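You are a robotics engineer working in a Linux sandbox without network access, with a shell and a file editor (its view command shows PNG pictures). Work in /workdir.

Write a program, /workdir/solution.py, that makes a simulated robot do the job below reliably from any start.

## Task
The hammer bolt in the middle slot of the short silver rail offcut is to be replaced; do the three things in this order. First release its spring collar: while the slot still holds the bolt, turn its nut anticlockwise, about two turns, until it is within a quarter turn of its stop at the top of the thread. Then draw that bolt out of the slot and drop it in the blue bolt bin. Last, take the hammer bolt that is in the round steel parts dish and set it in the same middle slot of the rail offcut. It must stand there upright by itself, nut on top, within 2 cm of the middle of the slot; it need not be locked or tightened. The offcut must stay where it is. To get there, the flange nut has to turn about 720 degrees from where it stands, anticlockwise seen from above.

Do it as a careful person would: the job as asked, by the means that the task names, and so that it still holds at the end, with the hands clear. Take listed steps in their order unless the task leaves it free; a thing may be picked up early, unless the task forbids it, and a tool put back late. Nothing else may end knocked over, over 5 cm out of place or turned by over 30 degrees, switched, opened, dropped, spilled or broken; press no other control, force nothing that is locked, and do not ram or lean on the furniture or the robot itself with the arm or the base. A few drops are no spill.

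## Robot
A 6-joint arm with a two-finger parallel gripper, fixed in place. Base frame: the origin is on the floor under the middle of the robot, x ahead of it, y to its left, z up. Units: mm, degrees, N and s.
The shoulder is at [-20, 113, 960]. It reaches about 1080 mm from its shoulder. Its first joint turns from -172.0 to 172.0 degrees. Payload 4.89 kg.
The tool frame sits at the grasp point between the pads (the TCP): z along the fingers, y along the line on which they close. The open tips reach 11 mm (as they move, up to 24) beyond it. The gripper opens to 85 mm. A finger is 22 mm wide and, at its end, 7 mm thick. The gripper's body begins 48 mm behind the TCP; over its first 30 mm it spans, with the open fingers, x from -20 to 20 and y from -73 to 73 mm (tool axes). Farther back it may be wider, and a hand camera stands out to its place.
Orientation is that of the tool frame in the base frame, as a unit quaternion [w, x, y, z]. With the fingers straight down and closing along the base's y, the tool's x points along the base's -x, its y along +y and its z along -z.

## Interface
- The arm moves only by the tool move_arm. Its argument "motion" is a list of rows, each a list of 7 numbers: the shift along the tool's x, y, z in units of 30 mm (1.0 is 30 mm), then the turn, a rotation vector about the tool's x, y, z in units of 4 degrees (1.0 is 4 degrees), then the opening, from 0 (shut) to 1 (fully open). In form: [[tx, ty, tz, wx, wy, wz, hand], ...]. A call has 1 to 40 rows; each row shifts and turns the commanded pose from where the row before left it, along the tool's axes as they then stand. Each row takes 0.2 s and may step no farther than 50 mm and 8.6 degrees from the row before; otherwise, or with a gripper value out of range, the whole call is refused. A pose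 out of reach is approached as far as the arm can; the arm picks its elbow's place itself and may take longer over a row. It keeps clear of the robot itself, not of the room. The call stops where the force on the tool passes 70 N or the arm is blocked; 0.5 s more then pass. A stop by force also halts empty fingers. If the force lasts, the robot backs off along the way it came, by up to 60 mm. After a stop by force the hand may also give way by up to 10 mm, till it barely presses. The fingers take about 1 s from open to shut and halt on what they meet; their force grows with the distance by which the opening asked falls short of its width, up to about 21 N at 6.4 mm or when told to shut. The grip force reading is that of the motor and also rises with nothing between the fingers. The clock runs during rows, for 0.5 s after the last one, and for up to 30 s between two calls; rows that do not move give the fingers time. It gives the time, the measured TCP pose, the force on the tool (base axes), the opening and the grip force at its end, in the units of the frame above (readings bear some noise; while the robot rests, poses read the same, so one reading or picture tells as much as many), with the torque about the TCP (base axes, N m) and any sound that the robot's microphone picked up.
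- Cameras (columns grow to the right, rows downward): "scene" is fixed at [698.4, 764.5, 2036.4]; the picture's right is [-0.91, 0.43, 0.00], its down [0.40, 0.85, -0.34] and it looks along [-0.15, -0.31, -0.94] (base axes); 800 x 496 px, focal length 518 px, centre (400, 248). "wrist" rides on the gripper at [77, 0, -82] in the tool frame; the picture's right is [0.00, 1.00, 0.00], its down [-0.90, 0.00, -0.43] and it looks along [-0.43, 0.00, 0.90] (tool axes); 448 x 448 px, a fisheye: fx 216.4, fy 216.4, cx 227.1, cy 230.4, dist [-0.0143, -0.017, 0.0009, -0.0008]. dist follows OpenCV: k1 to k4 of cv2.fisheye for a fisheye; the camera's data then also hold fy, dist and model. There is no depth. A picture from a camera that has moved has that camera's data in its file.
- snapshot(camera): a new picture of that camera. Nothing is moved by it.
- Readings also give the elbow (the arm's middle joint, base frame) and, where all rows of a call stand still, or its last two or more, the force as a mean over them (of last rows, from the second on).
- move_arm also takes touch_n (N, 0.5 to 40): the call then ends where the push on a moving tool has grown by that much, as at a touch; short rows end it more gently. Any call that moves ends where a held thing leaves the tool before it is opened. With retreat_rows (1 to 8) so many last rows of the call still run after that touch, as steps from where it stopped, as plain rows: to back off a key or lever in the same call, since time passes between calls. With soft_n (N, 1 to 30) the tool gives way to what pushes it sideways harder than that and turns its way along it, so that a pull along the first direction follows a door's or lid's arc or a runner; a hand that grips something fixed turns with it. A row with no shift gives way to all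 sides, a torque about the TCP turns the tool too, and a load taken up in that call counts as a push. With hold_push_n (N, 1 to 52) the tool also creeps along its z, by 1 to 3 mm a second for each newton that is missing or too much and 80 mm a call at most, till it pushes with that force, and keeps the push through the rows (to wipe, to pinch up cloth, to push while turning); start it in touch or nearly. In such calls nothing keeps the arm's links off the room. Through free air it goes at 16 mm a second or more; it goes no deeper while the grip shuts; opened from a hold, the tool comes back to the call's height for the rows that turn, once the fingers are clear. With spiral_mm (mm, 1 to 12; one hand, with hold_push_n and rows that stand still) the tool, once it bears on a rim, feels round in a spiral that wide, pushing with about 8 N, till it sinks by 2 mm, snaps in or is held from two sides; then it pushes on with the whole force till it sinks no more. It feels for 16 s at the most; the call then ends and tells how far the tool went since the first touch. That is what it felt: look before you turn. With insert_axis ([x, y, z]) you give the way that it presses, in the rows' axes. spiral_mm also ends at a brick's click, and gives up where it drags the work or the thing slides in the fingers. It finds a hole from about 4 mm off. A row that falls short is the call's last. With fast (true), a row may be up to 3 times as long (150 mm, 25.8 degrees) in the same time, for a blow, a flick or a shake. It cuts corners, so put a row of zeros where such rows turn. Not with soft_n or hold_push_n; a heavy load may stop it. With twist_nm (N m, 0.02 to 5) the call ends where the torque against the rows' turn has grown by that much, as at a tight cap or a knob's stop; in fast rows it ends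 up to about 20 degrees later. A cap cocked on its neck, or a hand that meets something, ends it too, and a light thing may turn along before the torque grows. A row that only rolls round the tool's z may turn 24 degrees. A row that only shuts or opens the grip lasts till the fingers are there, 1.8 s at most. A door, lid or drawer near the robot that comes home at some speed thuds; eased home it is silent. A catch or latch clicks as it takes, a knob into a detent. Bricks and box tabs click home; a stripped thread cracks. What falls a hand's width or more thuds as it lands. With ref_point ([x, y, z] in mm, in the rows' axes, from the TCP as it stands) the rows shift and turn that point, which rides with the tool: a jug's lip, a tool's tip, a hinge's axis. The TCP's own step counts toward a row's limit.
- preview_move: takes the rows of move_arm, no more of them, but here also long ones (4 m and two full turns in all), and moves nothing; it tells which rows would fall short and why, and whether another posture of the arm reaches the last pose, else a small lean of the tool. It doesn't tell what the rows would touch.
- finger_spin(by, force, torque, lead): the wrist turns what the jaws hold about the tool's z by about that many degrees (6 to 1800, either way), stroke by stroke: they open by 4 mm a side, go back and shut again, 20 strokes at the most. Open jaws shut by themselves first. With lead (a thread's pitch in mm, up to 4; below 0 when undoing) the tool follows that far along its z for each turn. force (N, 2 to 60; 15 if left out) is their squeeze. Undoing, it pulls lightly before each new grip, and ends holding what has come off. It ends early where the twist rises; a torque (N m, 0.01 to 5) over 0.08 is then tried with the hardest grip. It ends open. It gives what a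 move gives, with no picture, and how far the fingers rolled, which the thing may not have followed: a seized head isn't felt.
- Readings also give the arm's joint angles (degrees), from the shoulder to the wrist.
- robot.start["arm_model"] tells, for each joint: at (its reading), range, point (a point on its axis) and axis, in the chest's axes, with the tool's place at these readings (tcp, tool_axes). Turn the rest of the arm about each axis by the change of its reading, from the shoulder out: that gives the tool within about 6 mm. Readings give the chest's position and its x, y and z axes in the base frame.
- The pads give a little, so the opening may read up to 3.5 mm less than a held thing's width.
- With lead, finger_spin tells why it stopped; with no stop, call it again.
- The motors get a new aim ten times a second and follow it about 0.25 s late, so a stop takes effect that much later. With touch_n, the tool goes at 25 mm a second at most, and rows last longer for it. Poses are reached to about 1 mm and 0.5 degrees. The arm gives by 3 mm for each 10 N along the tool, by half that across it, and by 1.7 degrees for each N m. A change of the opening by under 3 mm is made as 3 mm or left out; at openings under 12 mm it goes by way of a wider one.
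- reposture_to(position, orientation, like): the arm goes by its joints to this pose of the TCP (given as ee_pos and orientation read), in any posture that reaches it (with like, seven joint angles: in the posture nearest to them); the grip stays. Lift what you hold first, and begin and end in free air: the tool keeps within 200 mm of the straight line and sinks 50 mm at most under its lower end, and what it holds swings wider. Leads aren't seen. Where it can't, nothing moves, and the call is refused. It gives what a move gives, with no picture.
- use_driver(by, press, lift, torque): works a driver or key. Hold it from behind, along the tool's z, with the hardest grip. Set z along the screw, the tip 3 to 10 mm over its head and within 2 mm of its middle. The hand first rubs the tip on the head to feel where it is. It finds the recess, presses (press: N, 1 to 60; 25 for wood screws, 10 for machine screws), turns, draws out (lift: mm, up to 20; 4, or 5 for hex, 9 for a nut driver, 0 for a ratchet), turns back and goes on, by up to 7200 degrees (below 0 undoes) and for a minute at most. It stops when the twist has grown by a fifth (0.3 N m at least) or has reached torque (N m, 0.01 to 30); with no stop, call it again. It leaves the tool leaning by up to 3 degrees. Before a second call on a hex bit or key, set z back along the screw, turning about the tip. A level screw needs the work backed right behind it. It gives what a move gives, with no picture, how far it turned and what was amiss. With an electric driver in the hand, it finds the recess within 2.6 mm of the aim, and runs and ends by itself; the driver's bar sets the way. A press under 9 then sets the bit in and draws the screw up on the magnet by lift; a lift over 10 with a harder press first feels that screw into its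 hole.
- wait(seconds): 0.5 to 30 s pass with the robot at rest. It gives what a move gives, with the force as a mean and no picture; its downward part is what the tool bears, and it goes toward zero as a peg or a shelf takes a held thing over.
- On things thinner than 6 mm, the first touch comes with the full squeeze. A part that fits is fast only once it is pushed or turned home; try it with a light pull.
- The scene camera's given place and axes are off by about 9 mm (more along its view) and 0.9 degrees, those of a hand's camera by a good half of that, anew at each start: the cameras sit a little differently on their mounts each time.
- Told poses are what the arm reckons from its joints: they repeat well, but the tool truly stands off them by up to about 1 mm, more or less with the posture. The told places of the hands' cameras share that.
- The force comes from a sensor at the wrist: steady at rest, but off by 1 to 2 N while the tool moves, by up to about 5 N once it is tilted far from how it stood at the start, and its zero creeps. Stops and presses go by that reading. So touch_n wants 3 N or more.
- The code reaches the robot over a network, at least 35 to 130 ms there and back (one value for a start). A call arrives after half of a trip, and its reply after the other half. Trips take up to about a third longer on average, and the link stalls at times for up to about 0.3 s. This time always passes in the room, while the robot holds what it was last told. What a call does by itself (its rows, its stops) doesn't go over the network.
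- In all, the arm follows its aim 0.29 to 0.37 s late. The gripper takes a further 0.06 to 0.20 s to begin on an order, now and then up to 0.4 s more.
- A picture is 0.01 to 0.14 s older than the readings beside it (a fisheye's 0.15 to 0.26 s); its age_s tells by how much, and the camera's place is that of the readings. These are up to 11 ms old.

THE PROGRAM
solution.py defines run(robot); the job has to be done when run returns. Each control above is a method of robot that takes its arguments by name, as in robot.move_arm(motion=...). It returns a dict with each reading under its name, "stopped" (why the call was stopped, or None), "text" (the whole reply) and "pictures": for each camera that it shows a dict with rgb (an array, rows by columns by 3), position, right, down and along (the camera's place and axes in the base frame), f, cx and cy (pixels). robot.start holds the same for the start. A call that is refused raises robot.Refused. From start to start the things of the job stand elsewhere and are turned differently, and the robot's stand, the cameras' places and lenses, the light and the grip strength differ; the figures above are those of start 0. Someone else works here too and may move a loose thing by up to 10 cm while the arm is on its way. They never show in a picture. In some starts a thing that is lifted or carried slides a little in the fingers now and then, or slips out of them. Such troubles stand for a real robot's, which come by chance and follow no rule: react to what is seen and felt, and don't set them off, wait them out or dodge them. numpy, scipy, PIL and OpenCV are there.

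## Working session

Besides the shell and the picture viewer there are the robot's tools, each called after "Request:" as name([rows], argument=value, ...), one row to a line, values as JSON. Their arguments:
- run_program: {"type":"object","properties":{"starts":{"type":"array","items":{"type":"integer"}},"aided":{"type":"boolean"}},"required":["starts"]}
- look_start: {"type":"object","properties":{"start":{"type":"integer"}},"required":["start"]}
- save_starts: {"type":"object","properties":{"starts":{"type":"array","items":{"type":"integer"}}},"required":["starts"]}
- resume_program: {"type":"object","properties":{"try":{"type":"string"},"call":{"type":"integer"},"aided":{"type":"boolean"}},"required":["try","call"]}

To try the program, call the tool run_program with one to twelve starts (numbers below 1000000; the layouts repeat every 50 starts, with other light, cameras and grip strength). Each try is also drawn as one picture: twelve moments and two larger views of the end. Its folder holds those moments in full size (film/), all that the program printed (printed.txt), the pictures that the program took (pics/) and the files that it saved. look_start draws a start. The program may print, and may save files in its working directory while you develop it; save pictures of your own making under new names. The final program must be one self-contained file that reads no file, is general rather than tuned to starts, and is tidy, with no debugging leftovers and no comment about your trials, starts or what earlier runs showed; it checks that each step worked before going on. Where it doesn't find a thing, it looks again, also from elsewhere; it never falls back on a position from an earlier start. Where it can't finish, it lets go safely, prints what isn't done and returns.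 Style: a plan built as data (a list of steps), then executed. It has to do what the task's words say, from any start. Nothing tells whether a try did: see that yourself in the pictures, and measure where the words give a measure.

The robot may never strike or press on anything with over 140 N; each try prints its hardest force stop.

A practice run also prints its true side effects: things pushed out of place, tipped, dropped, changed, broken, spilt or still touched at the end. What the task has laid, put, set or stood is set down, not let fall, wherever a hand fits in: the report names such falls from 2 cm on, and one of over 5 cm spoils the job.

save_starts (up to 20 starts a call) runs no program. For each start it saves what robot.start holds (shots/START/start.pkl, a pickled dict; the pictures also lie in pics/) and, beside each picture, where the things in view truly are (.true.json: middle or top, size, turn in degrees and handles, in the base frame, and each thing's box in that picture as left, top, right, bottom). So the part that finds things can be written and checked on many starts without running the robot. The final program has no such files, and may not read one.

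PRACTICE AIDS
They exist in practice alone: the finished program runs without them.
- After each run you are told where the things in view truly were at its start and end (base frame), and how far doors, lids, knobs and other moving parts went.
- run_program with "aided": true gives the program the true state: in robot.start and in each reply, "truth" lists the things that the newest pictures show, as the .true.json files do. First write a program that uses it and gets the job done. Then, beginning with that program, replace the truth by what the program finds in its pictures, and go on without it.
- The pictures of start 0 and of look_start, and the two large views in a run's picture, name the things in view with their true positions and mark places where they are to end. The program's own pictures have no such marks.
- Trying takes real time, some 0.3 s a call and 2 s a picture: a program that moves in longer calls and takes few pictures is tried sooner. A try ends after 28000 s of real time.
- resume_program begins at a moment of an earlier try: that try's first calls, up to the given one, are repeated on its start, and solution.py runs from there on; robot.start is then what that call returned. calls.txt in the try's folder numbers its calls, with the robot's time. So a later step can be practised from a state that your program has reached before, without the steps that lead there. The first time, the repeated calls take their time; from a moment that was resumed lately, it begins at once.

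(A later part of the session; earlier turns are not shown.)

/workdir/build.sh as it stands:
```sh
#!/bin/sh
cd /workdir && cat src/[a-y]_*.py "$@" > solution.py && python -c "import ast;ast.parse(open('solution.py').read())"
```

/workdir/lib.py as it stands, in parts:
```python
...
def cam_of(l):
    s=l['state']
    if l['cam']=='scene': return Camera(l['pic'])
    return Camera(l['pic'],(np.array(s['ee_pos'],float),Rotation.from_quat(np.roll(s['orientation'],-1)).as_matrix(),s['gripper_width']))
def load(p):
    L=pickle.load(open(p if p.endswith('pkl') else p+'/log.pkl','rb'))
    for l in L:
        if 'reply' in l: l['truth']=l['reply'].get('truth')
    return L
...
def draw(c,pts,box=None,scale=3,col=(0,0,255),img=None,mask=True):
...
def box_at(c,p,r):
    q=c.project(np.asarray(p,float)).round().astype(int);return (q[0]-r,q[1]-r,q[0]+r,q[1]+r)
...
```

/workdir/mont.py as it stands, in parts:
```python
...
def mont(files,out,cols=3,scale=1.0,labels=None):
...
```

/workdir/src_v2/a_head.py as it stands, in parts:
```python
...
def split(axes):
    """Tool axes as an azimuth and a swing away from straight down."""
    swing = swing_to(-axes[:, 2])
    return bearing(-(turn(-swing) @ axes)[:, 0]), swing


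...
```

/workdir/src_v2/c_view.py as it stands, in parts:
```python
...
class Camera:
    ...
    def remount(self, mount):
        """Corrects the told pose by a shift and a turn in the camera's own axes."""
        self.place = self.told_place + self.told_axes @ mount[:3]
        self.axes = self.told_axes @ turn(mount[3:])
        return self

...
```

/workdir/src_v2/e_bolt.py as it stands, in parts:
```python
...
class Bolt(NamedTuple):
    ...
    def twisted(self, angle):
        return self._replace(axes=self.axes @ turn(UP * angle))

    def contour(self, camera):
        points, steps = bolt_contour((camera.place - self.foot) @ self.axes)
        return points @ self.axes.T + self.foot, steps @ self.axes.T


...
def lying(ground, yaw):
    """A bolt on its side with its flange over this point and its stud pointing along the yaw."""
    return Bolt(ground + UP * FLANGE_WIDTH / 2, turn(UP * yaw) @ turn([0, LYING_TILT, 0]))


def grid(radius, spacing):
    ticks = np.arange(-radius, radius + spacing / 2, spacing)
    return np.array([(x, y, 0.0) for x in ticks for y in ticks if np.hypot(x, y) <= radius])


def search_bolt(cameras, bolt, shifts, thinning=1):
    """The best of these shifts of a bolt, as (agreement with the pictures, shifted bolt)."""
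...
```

View /workdir/runs/019_start6/film.png

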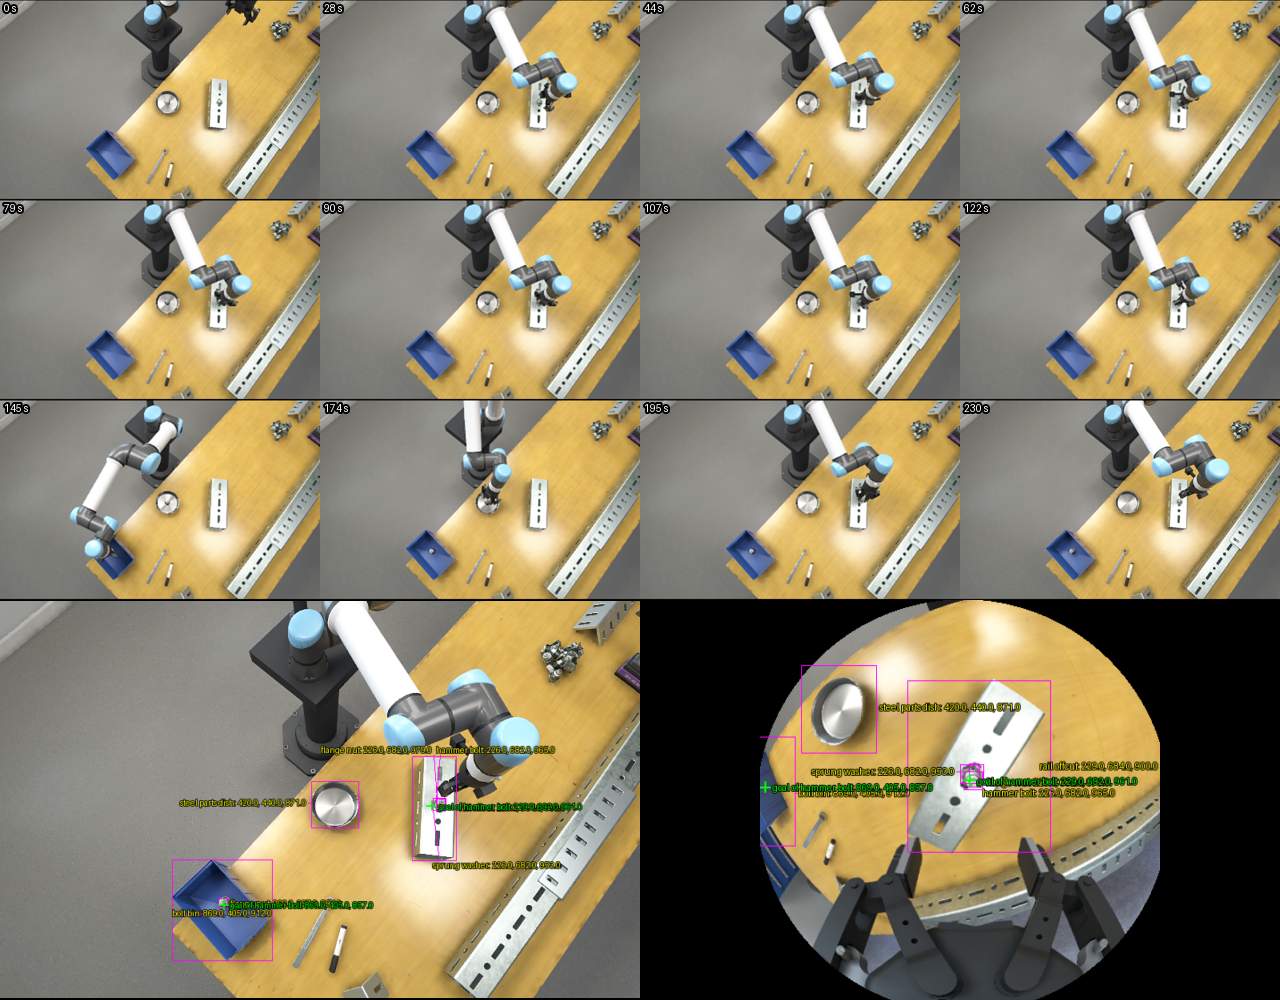

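```bash
cd /workdir; cp solution.py fallback_v2.py; grep -n "^#" runs/018_start3/trace.txt | sed -n '1,200p' | cut -c1-220 | tail -42; cat mont.py
```

```text
243:# inspect [338. 741. 885.] None
246:# > new_bolt_seated
247:# > inspect
254:# inspect [319. 661. 974.] None
255:# > retrieve_new_bolt
256:# > find_stray
257:# > inspect
267:# inspect [350. 521. 885.] None
268:# > changes
274:# changes [ 350.  521. 1074.] [[338.0, 589.0, 862.0], [378.0, 441.0, 876.0], [414.0, 493.0, 876.0], [326.0, 649.0, 962.0], [342.0, 745.0, 862.0]]
275:# > inspect
286:# inspect [338. 589. 885.] None
287:# > inspect
297:# inspect [378. 441. 899.] None
298:# > inspect
306:# inspect [414. 493. 899.] None
307:# > inspect
316:# inspect [326. 649. 985.] None
317:# > inspect
327:# inspect [342. 745. 885.] None
330:# > new_bolt_seated
331:# > inspect
338:# inspect [319. 661. 974.] None
339:# > retrieve_new_bolt
340:# > find_stray
341:# > inspect
350:# inspect [350. 521. 885.] None
351:# > changes
356:# changes [ 350.  521. 1074.] [[338.0, 589.0, 862.0], [378.0, 441.0, 876.0], [414.0, 493.0, 876.0], [326.0, 649.0, 962.0], [342.0, 745.0, 862.0]]
357:# > inspect
367:# inspect [338. 589. 885.] None
368:# > inspect
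377:# inspect [378. 441. 899.] None
378:# > inspect
386:# inspect [414. 493. 899.] None
387:# > inspect
396:# inspect [326. 649. 985.] None
397:# > inspect
406:# inspect [342. 745. 885.] None
409:# > new_bolt_seated
410:# > inspect
417:# inspect [319. 661. 974.] None
import sys,cv2,numpy as np
def mont(files,out,cols=3,scale=1.0,labels=None):
    ims=[cv2.imread(f) if isinstance(f,str) else f for f in files]
    ims=[cv2.resize(i,None,fx=scale,fy=scale,interpolation=cv2.INTER_AREA if scale<1 else cv2.INTER_CUBIC) for i in ims]
    h=max(i.shape[0] for i in ims);w=max(i.shape[1] for i in ims)
    rows=(len(ims)+cols-1)//cols
    M=np.zeros((rows*h,cols*w,3),np.uint8)
    for k,i in enumerate(ims):
        if i.ndim==2: i=cv2.cvtColor(i,cv2.COLOR_GRAY2BGR)
        i=i.copy()
        if labels: cv2.putText(i,str(labels[k]),(4,16),cv2.FONT_HERSHEY_SIMPLEX,0.55,(0,0,255),2)
        M[k//cols*h:k//cols*h+i.shape[0],k%cols*w:k%cols*w+i.shape[1]]=i
    cv2.imwrite(out,M)
```

```bash
cd /workdir; sed -n '275,286p' runs/018_start3/trace.txt | cut -c1-200; cat > t31.py <<'E'
exec(open('lib.py').read())
L=load('runs/018_start3');m=L[-1]
import re
ids=[int(l.split()[2]) for l in open('runs/018_start3/trace.txt').read().split('\n')[274:286] if ' snap ' in l]
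print(ids)
ims=[]
for i in ids:
    c=cam_of(L[i]).remount(m['mount'])
    print([(t['name'],t['centre']) for t in L[i]['truth'] if t['name'] in('hammer bolt','flange nut','sprung washer')])
    ims.append(draw(c,None,box_at(c,[338,592,862],60),3.5))
mont(ims,'v/a.png')
E
timeout 200 python t31.py
```

```text
# > inspect
209 13 [-1.3, 318.6, 238.9, 1.2, -19.9, 7.2] 70 > t 474.8 [332.3, 590.4, 1054.7] az -7.7 tilt 19.8 F [-0.2, -1.0, 0.4] Mz 0.07 w 70.4 0.1 j6 66.6  
210 2 [1.9, -0.3, -0.7, 0.0, 0.0, 0.0] 70 > t 476.0 [330.5, 590.6, 1054.8] az -7.7 tilt 19.8 F [-0.4, -1.3, -0.3] Mz 0.06 w 70.4 0.1 j6 66.8  
211 3 [23.0, -0.0, 63.3, 0.0, 0.0, 0.0] 70 > t 477.3 [330.5, 590.9, 987.7] az -7.7 tilt 19.8 F [-0.1, -0.8, 0.7] Mz 0.05 w 70.4 0.1 j6 66.8  
212 snap 55 wrist inspect
213 12 [-0.4, -7.9, 0.1, -18.8, 0.0, -57.0] 70 > t 480.5 [333.4, 583.3, 988.0] az 52.1 tilt 20.0 F [-1.0, -0.5, -0.4] Mz 0.0 w 70.4 0.0 j6 0.8  
214 snap 56 wrist inspect
215 3 [-23.0, 0.0, -63.3, 0.0, 0.0, 0.0] 70 > t 481.9 [333.4, 583.5, 1055.2] az 52.1 tilt 20.0 F [-1.0, -1.2, -0.6] Mz -0.01 w 70.4 0.0 j6 0.8  
216 12 [-0.4, -7.9, 0.1, -18.8, 0.0, -57.0] 70 > t 485.1 [341.4, 582.3, 1055.2] az 112.2 tilt 20.1 F [-0.6, 0.1, -0.4] Mz 0.0 w 70.4 0.1 j6 -65.7  
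217 5 [38.4, -0.0, 105.6, 0.0, 0.0, 0.0] 70 > t 486.8 [340.8, 582.8, 942.7] az 112.1 tilt 20.1 F [-0.9, -0.2, -0.2] Mz -0.01 w 70.4 0.1 j6 -65.5  
218 snap 57 wrist inspect
# inspect [338. 589. 885.] None
[55, 56, 57]
[('flange nut', [934.0, 487.0, 866.0]), ('hammer bolt', [934.0, 473.0, 869.0]), ('hammer bolt', [336.0, 596.0, 865.0]), ('sprung washer', [326.0, 592.0, 867.0]), ('flange nut', [349.0, 601.0, 862.0])]
[('flange nut', [934.0, 487.0, 866.0]), ('hammer bolt', [934.0, 473.0, 869.0]), ('hammer bolt', [336.0, 596.0, 865.0]), ('sprung washer', [326.0, 592.0, 867.0]), ('flange nut', [349.0, 601.0, 862.0])]
[('flange nut', [934.0, 487.0, 866.0]), ('hammer bolt', [934.0, 473.0, 869.0]), ('hammer bolt', [336.0, 596.0, 865.0]), ('sprung washer', [326.0, 592.0, 867.0]), ('flange nut', [349.0, 601.0, 862.0])]
```

View /workdir/v/a.png

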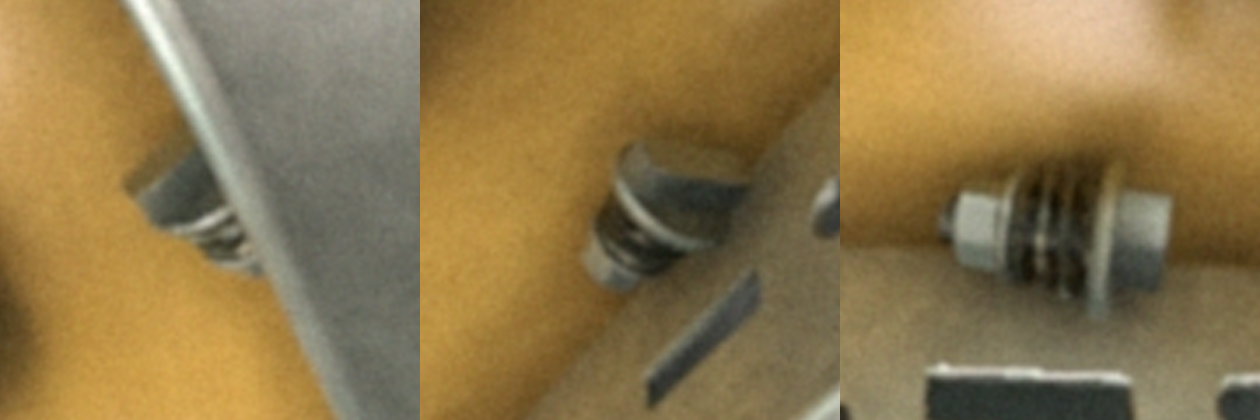

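```bash
cd /workdir; cat > t32.py <<'E'
exec(open('lib.py').read())
L=load('runs/018_start3');m=L[-1]
cams=[cam_of(L[i]).remount(m['mount']) for i in (55,56,57)]
print(m['bench'],m['seen'])
g=np.array([344,599,m['bench']])
res=[]
for yaw in range(10,36,4):
  for tw in range(0,180,15):
    s,b=search_bolt(cams,lying(g,yaw).twisted(tw),grid(6,1.0),2);res.append((s,yaw,tw,b))
res.sort(key=lambda r:-r[0])
for s,yaw,tw,b in res[:4]: print(round(s,2),yaw,tw,b.flange.round(1),[round(search_bolt([c],b,np.zeros((1,3)))[0],2) for c in cams])
b=res[0][3]
mont([draw(c,b.contour(c)[0],box_at(c,[338,592,862],60),3.5) for c in cams],'v/a.png')
E
timeout 200 python t32.py
```

```text
849.688935931866 {'rail offcut': (array([319.44514432, 660.72929663, 949.68893593]), np.float64(17.713475319620628)), 'bolt bin': (array([841.94196913, 471.92397879, 972.5319875 ]), np.float64(168.73826773351632)), 'parts dish': (array([370.46121387, 441.88103887, 890.29252848]), np.float64(1.7391047704535039))}
0.23 26 60 [344.  600.  862.4] [np.float64(0.12), np.float64(0.29), np.float64(0.31)]
0.23 22 60 [344.  599.  862.4] [np.float64(0.12), np.float64(0.3), np.float64(0.27)]
0.22 30 60 [342.  600.  862.4] [np.float64(0.09), np.float64(0.3), np.float64(0.23)]
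0.21 26 15 [344.  600.  862.4] [np.float64(0.21), np.float64(0.14), np.float64(0.3)]
```

View /workdir/v/a.png

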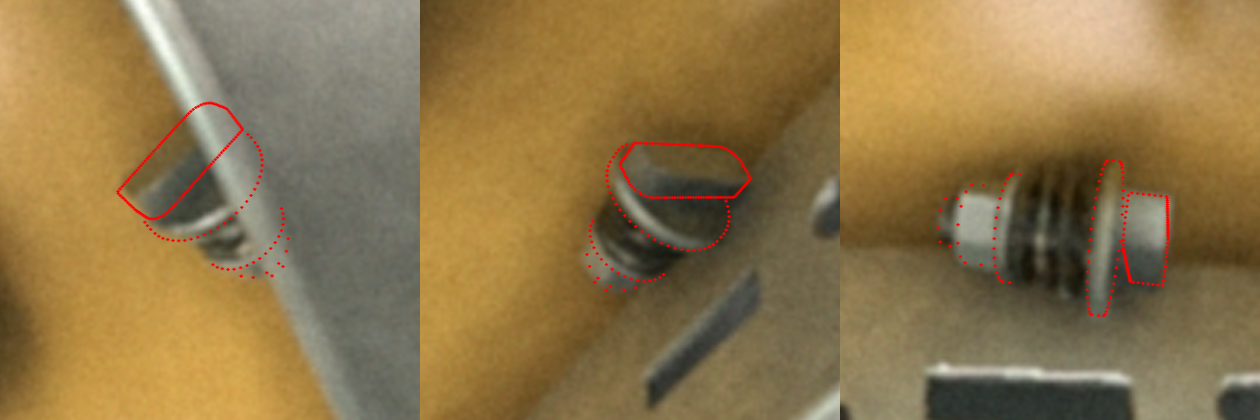

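```bash
cd /workdir; ./build.sh dev.py
```

```text
(no output)
```

Request:
run_program(starts=[9,11,13,15,16,18,19,20,21,22,23,26], aided=true)

```text
start 9: the program ran to its end; ended at 214 s after 93 calls; force stops 0; side effects: none; picture: runs/020_start9/film.png
truly, at the start (base frame, mm): flange nut middle [239.0, 488.0, 975.0], turned to 720.0 degrees (shut 0.0, open 3703.0); hammer bolt middle [239.0, 488.0, 965.0], turned -107.0 degrees; bolt bin middle [732.0, 371.0, 912.0], turned -174.0 degrees; rail offcut middle [239.0, 488.0, 900.0], turned -107.0 degrees
truly, at the end (base frame, mm): flange nut middle [741.0, 364.0, 894.0], turned to 0.0 degrees (shut 0.0, open 3703.0); bolt bin middle [732.0, 371.0, 912.0], turned -174.0 degrees; hammer bolt middle [239.0, 488.0, 965.0], turned 72.0 degrees; rail offcut middle [239.0, 488.0, 900.0], turned -107.0 degrees; flange nut middle [239.0, 488.0, 979.0], turned to 0.0 degrees (shut 0.0, open 3703.0); sprung washer middle [239.0, 488.0, 953.0], slid to -0.0 (shut 0.0, open 18.0); steel parts dish middle [420.0, 390.0, 871.0], turned 0.0 degrees
truly, parts that move: flange nut turns from 0 (shut) to 3703 (open) degrees: 720 at the start, 720 to 720 on the way, 720 at the end; flange nut turns from 0 (shut) to 3703 (open) degrees: 720 at the start, 720 to 720 on the way, 720 at the end; sprung washer slides from 0 (shut) to 18 (open) mm: -0 at the start, -0 to -0 on the way, -0 at the end; flange nut turns from 0 (shut) to 3703 (open) degrees: 0 at the start, 0 to 0 on the way, 0 at the end; flange nut turns from 0 (shut) to 3703 (open) degrees: 720 at the start, 621.5 to 720 on the way, 621.5 at the end; flange nut turns from 0 (shut) to 3703 (open) degrees: 501.8 at the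 start, 382 to 501.8 on the way, 382 at the end; flange nut turns from 0 (shut) to 3703 (open) degrees: 262.5 at the start, 142.4 to 262.5 on the way, 142.4 at the end; flange nut turns from 0 (shut) to 3703 (open) degrees: 22.6 at the start, -0 to 22.6 on the way, -0 at the end
The bolt is replaced.
turned 725 [z12 tw1 L20] 10.6 calls 93 t 214.0

start 11: the program ran to its end; ended at 221 s after 94 calls; force stops 0; side effects: none; picture: runs/020_start11/film.png
truly, at the start (base frame, mm): flange nut middle [246.0, 764.0, 975.0], turned to 720.0 degrees (shut 0.0, open 3703.0); hammer bolt middle [246.0, 764.0, 965.0], turned -12.0 degrees; bolt bin middle [963.0, 433.0, 912.0], turned -85.0 degrees; hammer bolt middle [470.0, 440.0, 890.0], turned 0.0 degrees; rail offcut middle [246.0, 764.0, 900.0], turned -12.0 degrees; flange nut middle [470.0, 440.0, 904.0], turned to 0.0 degrees (shut 0.0, open 3703.0)
truly, at the end (base frame, mm): flange nut middle [955.0, 467.0, 866.0], turned to -0.0 degrees (shut 0.0, open 3703.0); hammer bolt middle [952.0, 454.0, 869.0], turned -14.0 degrees; bolt bin middle [962.0, 441.0, 912.0], turned -86.0 degrees; hammer bolt middle [246.0, 764.0, 965.0], turned -13.0 degrees; rail offcut middle [246.0, 764.0, 900.0], turned -12.0 degrees; flange nut middle [246.0, 764.0, 979.0], turned to 0.0 degrees (shut 0.0, open 3703.0); sprung washer middle [246.0, 764.0, 953.0], slid to -0.0 (shut 0.0, open 18.0); slotted rail middle [341.0, 1050.0, 900.0], turned 0.0 degrees; angle connector middle [73.0, 1066.0, 916.0], turned 0.0 degrees
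truly, parts that move: flange nut turns from 0 (shut) to 3703 (open) degrees: 720 at the start, 720 to 720 on the way, 720 at the end; flange nut turns from 0 (shut) to 3703 (open) degrees: 0 at the start, 0 to 0 on the way, -0 at the end; sprung washer slides from 0 (shut) to 18 (open) mm: -0 at the start, -0 to -0 on the way, -0 at the end; flange nut turns from 0 (shut) to 3703 (open) degrees: 720 at the start, 0 to 720 on the way, -0 at the end; flange nut turns from 0 (shut) to 3703 (open) degrees: 645.1 at the start, 524.8 to 645.1 on the way, 524.8 at the end; flange nut turns from 0 (shut) to 3703 (open) degrees: 525.1 at the start, 405 to 525.1 on the way, 405 at the end; flange nut turns from 0 (shut) to 3703 (open) degrees: 285.2 at the start, 165 to 285.2 on the way, 165 at the end; flange nut turns from 0 (shut) to 3703 (open) degrees: 45.2 at the start, -0 to 45.2 on the way, 0 at the end
The bolt is replaced.
turned 725 [z10 tw0 L20] 11.1 calls 94 t 220.5

start 13: the program ran to its end; ended at 257 s after 123 calls; force stops 0; side effects: none; picture: runs/020_start13/film.png
truly, at the start (base frame, mm): flange nut middle [456.0, 617.0, 975.0], turned to 720.0 degrees (shut 0.0, open 3703.0); hammer bolt middle [456.0, 617.0, 965.0], turned -7.0 degrees; bolt bin middle [988.0, 400.0, 912.0], turned -155.0 degrees; hammer bolt middle [470.0, 390.0, 890.0], turned 0.0 degrees; rail offcut middle [456.0, 617.0, 900.0], turned -7.0 degrees
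truly, at the end (base frame, mm): hammer bolt middle [914.0, 470.0, 869.0], turned -65.0 degrees; bolt bin middle [988.0, 400.0, 912.0], turned -155.0 degrees; hammer bolt middle [457.0, 616.0, 965.0], turned -7.0 degrees; rail offcut middle [456.0, 617.0, 900.0], turned -7.0 degrees; flange nut middle [457.0, 616.0, 979.0], turned to -0.0 degrees (shut 0.0, open 3703.0); sprung washer middle [457.0, 616.0, 953.0], slid to -0.0 (shut 0.0, open 18.0); steel parts dish middle [470.0, 390.0, 871.0], turned 0.0 degrees; marker pen middle [790.0, 680.0, 859.0], turned 25.0 degrees
truly, parts that move: flange nut turns from 0 (shut) to 3703 (open) degrees: 720 at the start, 0 to 720 on the way, -0 at the end; flange nut turns from 0 (shut) to 3703 (open) degrees: 720 at the start, 720 to 720 on the way, 720 at the end; sprung washer slides from 0 (shut) to 18 (open) mm: -0 at the start, -0 to -0 on the way, -0 at the end; flange nut turns from 0 (shut) to 3703 (open) degrees: 0 at the start, 0 to 0 on the way, 0 at the end; flange nut turns from 0 (shut) to 3703 (open) degrees: 609 at the start, 608.3 to 609 on the way, 608.3 at the end; flange nut turns from 0 (shut) to 3703 (open) degrees: 487.3 at the start, 487.3 to 487.3 on the way, 487.3 at the end; flange nut turns from 0 (shut) to 3703 (open) degrees: 487.2 at the start, 369.2 to 487.2 on the way, 369.2 at the end; flange nut turns from 0 (shut) to 3703 (open) degrees: 487.2 at the start, 369.3 to 487.2 on the way, 369.3 at the end
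Trouble: the bolt that slipped out is nowhere to be seen.
Trouble: the bolt that slipped out is nowhere to be seen.
The bolt is replaced.
turned 726 [z9 tw-4 L20] 10.4 calls 123 t 256.8

start 15: the program ran to its end; ended at 230 s after 98 calls; force stops 0; side effects: none; picture: runs/020_start15/film.png
truly, at the start (base frame, mm): flange nut middle [426.0, 681.0, 975.0], turned to 720.0 degrees (shut 0.0, open 3703.0); hammer bolt middle [426.0, 681.0, 965.0], turned -121.0 degrees; bolt bin middle [770.0, 426.0, 912.0], turned -70.0 degrees; hammer bolt middle [420.0, 440.0, 890.0], turned 0.0 degrees; rail offcut middle [426.0, 681.0, 900.0], turned -121.0 degrees; flange nut middle [420.0, 440.0, 904.0], turned to 0.0 degrees (shut 0.0, open 3703.0); sprung washer middle [420.0, 440.0, 878.0], slid to -0.0 (shut 0.0, open 18.0); steel parts dish middle [420.0, 440.0, 871.0], turned 0.0 degrees; sprung washer middle [426.0, 681.0, 953.0], slid to -0.0 (shut 0.0, open 18.0)
truly, at the end (base frame, mm): flange nut middle [760.0, 423.0, 894.0], turned to 0.0 degrees (shut 0.0, open 3703.0); hammer bolt middle [760.0, 423.0, 880.0], turned -144.0 degrees; bolt bin middle [770.0, 426.0, 912.0], turned -70.0 degrees; hammer bolt middle [425.0, 681.0, 965.0], turned 57.0 degrees; rail offcut middle [426.0, 681.0, 900.0], turned -121.0 degrees; flange nut middle [425.0, 681.0, 979.0], turned to 0.0 degrees (shut 0.0, open 3703.0); sprung washer middle [425.0, 681.0, 953.0], slid to -0.0 (shut 0.0, open 18.0); steel parts dish middle [420.0, 440.0, 871.0], turned 0.0 degrees; marker pen middle [740.0, 730.0, 859.0], turned 25.0 degrees; ring spanner middle [753.0, 646.0, 854.0], turned 12.0 degrees
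truly, parts that move: flange nut turns from 0 (shut) to 3703 (open) degrees: 720 at the start, 720 to 720 on the way, 720 at the end; flange nut turns from 0 (shut) to 3703 (open) degrees: 0 at the start, 0 to 0 on the way, 0 at the end; sprung washer slides from 0 (shut) to 18 (open) mm: -0 at the start, -0 to -0 on the way, -0 at the end; flange nut turns from 0 (shut) to 3703 (open) degrees: 610.4 at the start, 610.4 to 610.4 on the way, 610.4 at the end; flange nut turns from 0 (shut) to 3703 (open) degrees: 490.5 at the start, 370.7 to 490.5 on the way, 370.7 at the end; flange nut turns from 0 (shut) to 3703 (open) degrees: 251 at the start, 130.8 to 251 on the way, 130.8 at the end; flange nut turns from 0 (shut) to 3703 (open) degrees: 11.1 at the start, 0 to 11.1 on the way, 0 at the end; flange nut turns from 0 (shut) to 3703 (open) degrees: 0 at the start, 0 to 0 on the way, -0 at the end
The bolt is replaced.
turned 725 [z11 tw3 L20] -0.3 -0.1 10.7 calls 98 t 229.6

start 16: the program ran to its end; ended at 218 s after 94 calls; force stops 0; side effects: none; picture: runs/020_start16/film.png
truly, at the start (base frame, mm): flange nut middle [207.0, 658.0, 975.0], turned to 720.0 degrees (shut 0.0, open 3703.0); hammer bolt middle [207.0, 658.0, 965.0], turned 75.0 degrees; bolt bin middle [912.0, 463.0, 912.0], turned 172.0 degrees; rail offcut middle [207.0, 658.0, 900.0], turned 75.0 degrees; sprung washer middle [207.0, 658.0, 953.0], slid to -0.0 (shut 0.0, open 18.0)
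truly, at the end (base frame, mm): flange nut middle [959.0, 508.0, 866.0], turned to -0.0 degrees (shut 0.0, open 3703.0); hammer bolt middle [956.0, 495.0, 869.0], turned -140.0 degrees; bolt bin middle [912.0, 463.0, 912.0], turned 172.0 degrees; hammer bolt middle [207.0, 658.0, 965.0], turned 74.0 degrees; rail offcut middle [207.0, 658.0, 900.0], turned 75.0 degrees; flange nut middle [207.0, 658.0, 979.0], turned to 0.0 degrees (shut 0.0, open 3703.0); sprung washer middle [207.0, 658.0, 953.0], slid to -0.0 (shut 0.0, open 18.0); steel parts dish middle [420.0, 440.0, 871.0], turned 0.0 degrees
truly, parts that move: flange nut turns from 0 (shut) to 3703 (open) degrees: 720 at the start, 0 to 720 on the way, -0 at the end; sprung washer slides from 0 (shut) to 18 (open) mm: -0 at the start, -0 to -0 on the way, -0 at the end; flange nut turns from 0 (shut) to 3703 (open) degrees: 720 at the start, 720 to 720 on the way, 720 at the end; flange nut turns from 0 (shut) to 3703 (open) degrees: 0 at the start, 0 to 0 on the way, 0 at the end; flange nut turns from 0 (shut) to 3703 (open) degrees: 720 at the start, 720 to 720 on the way, 720 at the end; flange nut turns from 0 (shut) to 3703 (open) degrees: 612.3 at the start, 610.8 to 612.3 on the way, 610.8 at the end; flange nut turns from 0 (shut) to 3703 (open) degrees: 492.3 at the start, 492.3 to 492.3 on the way, 492.3 at the end; flange nut turns from 0 (shut) to 3703 (open) degrees: 492.3 at the start, 372.6 to 492.3 on the way, 372.6 at the end
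The bolt is replaced.
turned 725 [z11 tw0 L20] 10.7 calls 94 t 218.2

start 18: the program ran to its end; ended at 221 s after 94 calls; force stops 0; side effects: none; picture: runs/020_start18/film.png
truly, at the start (base frame, mm): flange nut middle [148.0, 789.0, 975.0], turned to 720.0 degrees (shut 0.0, open 3703.0); hammer bolt middle [148.0, 789.0, 965.0], turned -10.0 degrees; bolt bin middle [725.0, 513.0, 912.0], turned 85.0 degrees; rail offcut middle [148.0, 789.0, 900.0], turned -10.0 degrees
truly, at the end (base frame, mm): flange nut middle [706.0, 517.0, 894.0], turned to 0.0 degrees (shut 0.0, open 3703.0); bolt bin middle [725.0, 513.0, 912.0], turned 85.0 degrees; hammer bolt middle [148.0, 790.0, 965.0], turned -10.0 degrees; rail offcut middle [148.0, 789.0, 900.0], turned -10.0 degrees; flange nut middle [148.0, 790.0, 979.0], turned to 0.4 degrees (shut 0.0, open 3703.0); sprung washer middle [148.0, 790.0, 953.0], slid to -0.0 (shut 0.0, open 18.0); slotted rail middle [241.0, 1100.0, 900.0], turned 0.0 degrees
truly, parts that move: flange nut turns from 0 (shut) to 3703 (open) degrees: 720 at the start, 720 to 720 on the way, 720 at the end; flange nut turns from 0 (shut) to 3703 (open) degrees: 720 at the start, 720 to 720 on the way, 720 at the end; sprung washer slides from 0 (shut) to 18 (open) mm: -0 at the start, -0 to -0 on the way, -0 at the end; flange nut turns from 0 (shut) to 3703 (open) degrees: 0 at the start, 0 to 0 on the way, 0 at the end; flange nut turns from 0 (shut) to 3703 (open) degrees: 639.5 at the start, 519.4 to 639.5 on the way, 519.4 at the end; flange nut turns from 0 (shut) to 3703 (open) degrees: 519.3 at the start, 399.2 to 519.3 on the way, 399.2 at the end; flange nut turns from 0 (shut) to 3703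 (open) degrees: 279.6 at the start, 159.2 to 279.6 on the way, 159.2 at the end; flange nut turns from 0 (shut) to 3703 (open) degrees: 39.5 at the start, 0 to 39.5 on the way, 0 at the end
The bolt is replaced.
turned 725 [z13 tw-1 L20] 12.7 calls 94 t 221.0

start 19: the program ran to its end; ended at 219 s after 95 calls; force stops 0; side effects: none; picture: runs/020_start19/film.png
truly, at the start (base frame, mm): flange nut middle [125.0, 641.0, 975.0], turned to 720.0 degrees (shut 0.0, open 3703.0); hammer bolt middle [125.0, 641.0, 965.0], turned -149.0 degrees; bolt bin middle [729.0, 347.0, 912.0], turned 95.0 degrees; rail offcut middle [125.0, 641.0, 900.0], turned -149.0 degrees; flange nut middle [370.0, 390.0, 904.0], turned to 0.0 degrees (shut 0.0, open 3703.0); sprung washer middle [370.0, 390.0, 878.0], slid to -0.0 (shut 0.0, open 18.0)
truly, at the end (base frame, mm): flange nut middle [704.0, 345.0, 894.0], turned to 0.0 degrees (shut 0.0, open 3703.0); bolt bin middle [729.0, 347.0, 912.0], turned 95.0 degrees; hammer bolt middle [125.0, 640.0, 965.0], turned 32.0 degrees; rail offcut middle [125.0, 641.0, 900.0], turned -149.0 degrees; flange nut middle [125.0, 640.0, 979.0], turned to 0.0 degrees (shut 0.0, open 3703.0); sprung washer middle [125.0, 640.0, 953.0], slid to -0.0 (shut 0.0, open 18.0); steel parts dish middle [370.0, 390.0, 871.0], turned 0.0 degrees
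truly, parts that move: flange nut turns from 0 (shut) to 3703 (open) degrees: 720 at the start, 720 to 720 on the way, 720 at the end; flange nut turns from 0 (shut) to 3703 (open) degrees: 0 at the start, 0 to 0 on the way, -0 at the end; sprung washer slides from 0 (shut) to 18 (open) mm: -0 at the start, -0 to -0 on the way, -0 at the end; flange nut turns from 0 (shut) to 3703 (open) degrees: 622.5 at the start, 622.5 to 622.5 on the way, 622.5 at the end; flange nut turns from 0 (shut) to 3703 (open) degrees: 502.3 at the start, 382.6 to 502.3 on the way, 382.6 at the end; flange nut turns from 0 (shut) to 3703 (open) degrees: 262.8 at the start, 142.6 to 262.8 on the way, 142.6 at the end; flange nut turns from 0 (shut) to 3703 (open) degrees: 22.9 at the start, -0 to 22.9 on the way, 0 at the end; flange nut turns from 0 (shut) to 3703 (open) degrees: 0 at the start, 0 to 0 on the way, 0 at the end
The bolt is replaced.
turned 725 [z12 tw-1 L20] 11.7 calls 95 t 218.6

start 20: the program ran to its end; ended at 240 s after 103 calls; force stops 0; side effects: none; picture: runs/020_start20/film.png
truly, at the start (base frame, mm): flange nut middle [331.0, 771.0, 975.0], turned to 720.0 degrees (shut 0.0, open 3703.0); hammer bolt middle [331.0, 771.0, 965.0], turned 80.0 degrees; bolt bin middle [885.0, 447.0, 912.0], turned -83.0 degrees; rail offcut middle [331.0, 771.0, 900.0], turned 80.0 degrees
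truly, at the end (base frame, mm): flange nut middle [978.0, 500.0, 866.0], turned to 0.3 degrees (shut 0.0, open 3703.0); hammer bolt middle [971.0, 489.0, 869.0], turned 20.0 degrees; bolt bin middle [885.0, 447.0, 912.0], turned -83.0 degrees; hammer bolt middle [331.0, 771.0, 965.0], turned 80.0 degrees; rail offcut middle [331.0, 771.0, 900.0], turned 80.0 degrees; flange nut middle [331.0, 771.0, 979.0], turned to 0.0 degrees (shut 0.0, open 3703.0); sprung washer middle [331.0, 771.0, 953.0], slid to -0.0 (shut 0.0, open 18.0); slotted rail middle [291.0, 1050.0, 900.0], turned 0.0 degrees; steel parts dish middle [420.0, 440.0, 871.0], turned 0.0 degrees
truly, parts that move: flange nut turns from 0 (shut) to 3703 (open) degrees: 720 at the start, 0.3 to 720 on the way, 0.3 at the end; flange nut turns from 0 (shut) to 3703 (open) degrees: 720 at the start, 720 to 720 on the way, 720 at the end; sprung washer slides from 0 (shut) to 18 (open) mm: -0 at the start, -0 to -0 on the way, -0 at the end; flange nut turns from 0 (shut) to 3703 (open) degrees: 0 at the start, 0 to 0 on the way, 0 at the end; flange nut turns from 0 (shut) to 3703 (open) degrees: 720 at the start, 720 to 720 on the way, 720 at the end; flange nut turns from 0 (shut) to 3703 (open) degrees: 622.4 at the start, 622.3 to 622.4 on the way, 622.3 at the end; flange nut turns from 0 (shut) to 3703 (open) degrees: 502.2 at the start, 382.4 to 502.2 on the way, 382.4 at the end; flange nut turns from 0 (shut) to 3703 (open) degrees: 502.2 at the start, 382.4 to 502.2 on the way, 382.4 at the end
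The bolt is replaced.
turned 726 [z14 tw-0 L20] 0.1 -0.1 10.4 calls 103 t 240.4

start 21: the program ran to its end; ended at 223 s after 96 calls; force stops 0; side effects: none; picture: runs/020_start21/film.png
truly, at the start (base frame, mm): flange nut middle [732.0, 393.0, 975.0], turned to 720.0 degrees (shut 0.0, open 3703.0); hammer bolt middle [732.0, 393.0, 965.0], turned -116.0 degrees; bolt bin middle [735.0, -172.0, 912.0], turned -155.0 degrees; hammer bolt middle [573.0, 50.0, 890.0], turned -45.0 degrees; rail offcut middle [732.0, 393.0, 900.0], turned -116.0 degrees; flange nut middle [573.0, 50.0, 904.0], turned to 0.0 degrees (shut 0.0, open 3703.0); sprung washer middle [573.0, 50.0, 878.0], slid to -0.0 (shut 0.0, open 18.0)
truly, at the end (base frame, mm): flange nut middle [734.0, -166.0, 894.0], turned to 0.3 degrees (shut 0.0, open 3703.0); hammer bolt middle [734.0, -166.0, 880.0], turned -169.0 degrees; bolt bin middle [735.0, -172.0, 913.0], turned -155.0 degrees; hammer bolt middle [731.0, 390.0, 965.0], turned 62.0 degrees; rail offcut middle [732.0, 393.0, 900.0], turned -116.0 degrees; flange nut middle [731.0, 390.0, 979.0], turned to 0.0 degrees (shut 0.0, open 3703.0); sprung washer middle [731.0, 390.0, 953.0], slid to -0.0 (shut 0.0, open 18.0); slotted rail middle [913.0, 572.0, 900.0], turned -45.0 degrees
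truly, parts that move: flange nut turns from 0 (shut) to 3703 (open) degrees: 720 at the start, 720 to 720 on the way, 720 at the end; flange nut turns from 0 (shut) to 3703 (open) degrees: 0 at the start, 0 to 0 on the way, 0 at the end; sprung washer slides from 0 (shut) to 18 (open) mm: -0 at the start, -0 to -0 on the way, -0 at the end; flange nut turns from 0 (shut) to 3703 (open) degrees: 720 at the start, 720 to 720 on the way, 720 at the end; flange nut turns from 0 (shut) to 3703 (open) degrees: 646.8 at the start, 527.2 to 646.8 on the way, 527.2 at the end; flange nut turns from 0 (shut) to 3703 (open) degrees: 646.7 at the start, 527.2 to 646.7 on the way, 527.2 at the end; flange nut turns from 0 (shut) to 3703 (open) degrees: 407.6 at the start, 407.5 to 407.6 on the way, 407.5 at the end; flange nut turns from 0 (shut) to 3703 (open) degrees: 287.4 at the start, 167.3 to 287.4 on the way, 167.3 at the end
The bolt is replaced.
turned 726 [z14 tw-1 L20] 11.4 calls 96 t 223.4

start 22: the program ran to its end; ended at 218 s after 93 calls; force stops 0; side effects: none; picture: runs/020_start22/film.png
truly, at the start (base frame, mm): flange nut middle [425.0, 676.0, 975.0], turned to 720.0 degrees (shut 0.0, open 3703.0); hammer bolt middle [425.0, 676.0, 965.0], turned 177.0 degrees; bolt bin middle [896.0, 378.0, 912.0], turned 89.0 degrees; hammer bolt middle [420.0, 440.0, 890.0], turned 0.0 degrees; rail offcut middle [425.0, 676.0, 900.0], turned 177.0 degrees
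truly, at the end (base frame, mm): flange nut middle [934.0, 422.0, 866.0], turned to -0.0 degrees (shut 0.0, open 3703.0); hammer bolt middle [924.0, 412.0, 869.0], turned 132.0 degrees; bolt bin middle [896.0, 378.0, 912.0], turned 90.0 degrees; hammer bolt middle [424.0, 676.0, 965.0], turned -3.0 degrees; rail offcut middle [425.0, 676.0, 900.0], turned 177.0 degrees; flange nut middle [424.0, 676.0, 979.0], turned to 0.0 degrees (shut 0.0, open 3703.0); sprung washer middle [424.0, 676.0, 953.0], slid to -0.0 (shut 0.0, open 18.0); steel parts dish middle [420.0, 440.0, 871.0], turned 0.0 degrees; marker pen middle [740.0, 730.0, 859.0], turned 25.0 degrees; ring spanner middle [753.0, 646.0, 854.0], turned 12.0 degrees
truly, parts that move: flange nut turns from 0 (shut) to 3703 (open) degrees: 720 at the start, 0 to 720 on the way, -0 at the end; flange nut turns from 0 (shut) to 3703 (open) degrees: 720 at the start, 720 to 720 on the way, 720 at the end; sprung washer slides from 0 (shut) to 18 (open) mm: -0 at the start, -0 to -0 on the way, -0 at the end; flange nut turns from 0 (shut) to 3703 (open) degrees: 0 at the start, 0 to 0 on the way, 0 at the end; flange nut turns from 0 (shut) to 3703 (open) degrees: 720 at the start, 720 to 720 on the way, 720 at the end; flange nut turns from 0 (shut) to 3703 (open) degrees: 607.8 at the start, 607.8 to 607.8 on the way, 607.8 at the end; flange nut turns from 0 (shut) to 3703 (open) degrees: 488.9 at the start, 368 to 488.9 on the way, 368 at the end; flange nut turns from 0 (shut) to 3703 (open) degrees: 249.5 at the start, 128.5 to 249.5 on the way, 128.5 at the end
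The bolt is replaced.
turned 726 [z11 tw-1 L20] 11.7 calls 93 t 218.3

start 23: the program ran to its end; ended at 212 s after 94 calls; force stops 0; side effects: none; picture: runs/020_start23/film.png
truly, at the start (base frame, mm): flange nut middle [194.0, 666.0, 975.0], turned to 720.0 degrees (shut 0.0, open 3703.0); hammer bolt middle [194.0, 666.0, 965.0], turned -9.0 degrees; bolt bin middle [605.0, 520.0, 912.0], turned -175.0 degrees; rail offcut middle [194.0, 666.0, 900.0], turned -9.0 degrees
truly, at the end (base frame, mm): flange nut middle [609.0, 502.0, 894.0], turned to 0.0 degrees (shut 0.0, open 3703.0); bolt bin middle [605.0, 520.0, 912.0], turned -175.0 degrees; hammer bolt middle [194.0, 667.0, 965.0], turned -9.0 degrees; rail offcut middle [194.0, 666.0, 900.0], turned -9.0 degrees; flange nut middle [194.0, 667.0, 979.0], turned to 0.0 degrees (shut 0.0, open 3703.0); sprung washer middle [194.0, 667.0, 953.0], slid to -0.0 (shut 0.0, open 18.0); steel parts dish middle [420.0, 490.0, 871.0], turned 0.0 degrees
truly, parts that move: flange nut turns from 0 (shut) to 3703 (open) degrees: 720 at the start, 720 to 720 on the way, 720 at the end; flange nut turns from 0 (shut) to 3703 (open) degrees: 720 at the start, 720 to 720 on the way, 720 at the end; sprung washer slides from 0 (shut) to 18 (open) mm: -0 at the start, -0 to -0 on the way, -0 at the end; flange nut turns from 0 (shut) to 3703 (open) degrees: 0 at the start, 0 to 0 on the way, 0 at the end; flange nut turns from 0 (shut) to 3703 (open) degrees: 646.8 at the start, 646.8 to 646.8 on the way, 646.8 at the end; flange nut turns from 0 (shut) to 3703 (open) degrees: 525.8 at the start, 525.8 to 525.8 on the way, 525.8 at the end; flange nut turns from 0 (shut) to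 3703 (open) degrees: 525.8 at the start, 525.8 to 525.8 on the way, 525.8 at the end; flange nut turns from 0 (shut) to 3703 (open) degrees: 407.6 at the start, 407.6 to 407.6 on the way, 407.6 at the end
The bolt is replaced.
turned 726 [z12 tw0 L20] 11.7 calls 94 t 212.3

start 26: the program ran to its end; ended at 230 s after 102 calls; force stops 0; side effects: none; picture: runs/020_start26/film.png
truly, at the start (base frame, mm): flange nut middle [150.0, 622.0, 975.0], turned to 720.0 degrees (shut 0.0, open 3703.0); hammer bolt middle [150.0, 622.0, 965.0], turned 93.0 degrees; bolt bin middle [888.0, 474.0, 912.0], turned -90.0 degrees; hammer bolt middle [420.0, 440.0, 890.0], turned 0.0 degrees; rail offcut middle [150.0, 622.0, 900.0], turned 93.0 degrees
truly, at the end (base frame, mm): flange nut middle [929.0, 482.0, 866.0], turned to 0.0 degrees (shut 0.0, open 3703.0); hammer bolt middle [916.0, 482.0, 869.0], turned 68.0 degrees; bolt bin middle [888.0, 475.0, 912.0], turned -90.0 degrees; hammer bolt middle [150.0, 621.0, 965.0], turned 92.0 degrees; rail offcut middle [150.0, 622.0, 900.0], turned 93.0 degrees; flange nut middle [150.0, 621.0, 979.0], turned to 0.0 degrees (shut 0.0, open 3703.0); sprung washer middle [150.0, 621.0, 953.0], slid to -0.0 (shut 0.0, open 18.0); steel parts dish middle [420.0, 440.0, 871.0], turned 0.0 degrees
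truly, parts that move: flange nut turns from 0 (shut) to 3703 (open) degrees: 720 at the start, 0 to 720 on the way, 0 at the end; flange nut turns from 0 (shut) to 3703 (open) degrees: 720 at the start, 720 to 720 on the way, 720 at the end; sprung washer slides from 0 (shut) to 18 (open) mm: -0 at the start, -0 to -0 on the way, -0 at the end; flange nut turns from 0 (shut) to 3703 (open) degrees: 0 at the start, 0 to 0 on the way, 0 at the end; flange nut turns from 0 (shut) to 3703 (open) degrees: 624.7 at the start, 624.7 to 624.7 on the way, 624.7 at the end; flange nut turns from 0 (shut) to 3703 (open) degrees: 506.6 at the start, 386.1 to 506.6 on the way, 386.1 at the end; flange nut turns from 0 (shut) to 3703 (open) degrees: 265.8 at the start, 146.1 to 265.8 on the way, 146.1 at the end; flange nut turns from 0 (shut) to 3703 (open) degrees: 265.1 at the start, 265.1 to 265.1 on the way, 265.1 at the end
The bolt is replaced.
turned 725 [z13 tw4 L20] 0.8 -3.0 [z16 tw-0 L20] 11.0 calls 102 t 229.8
```

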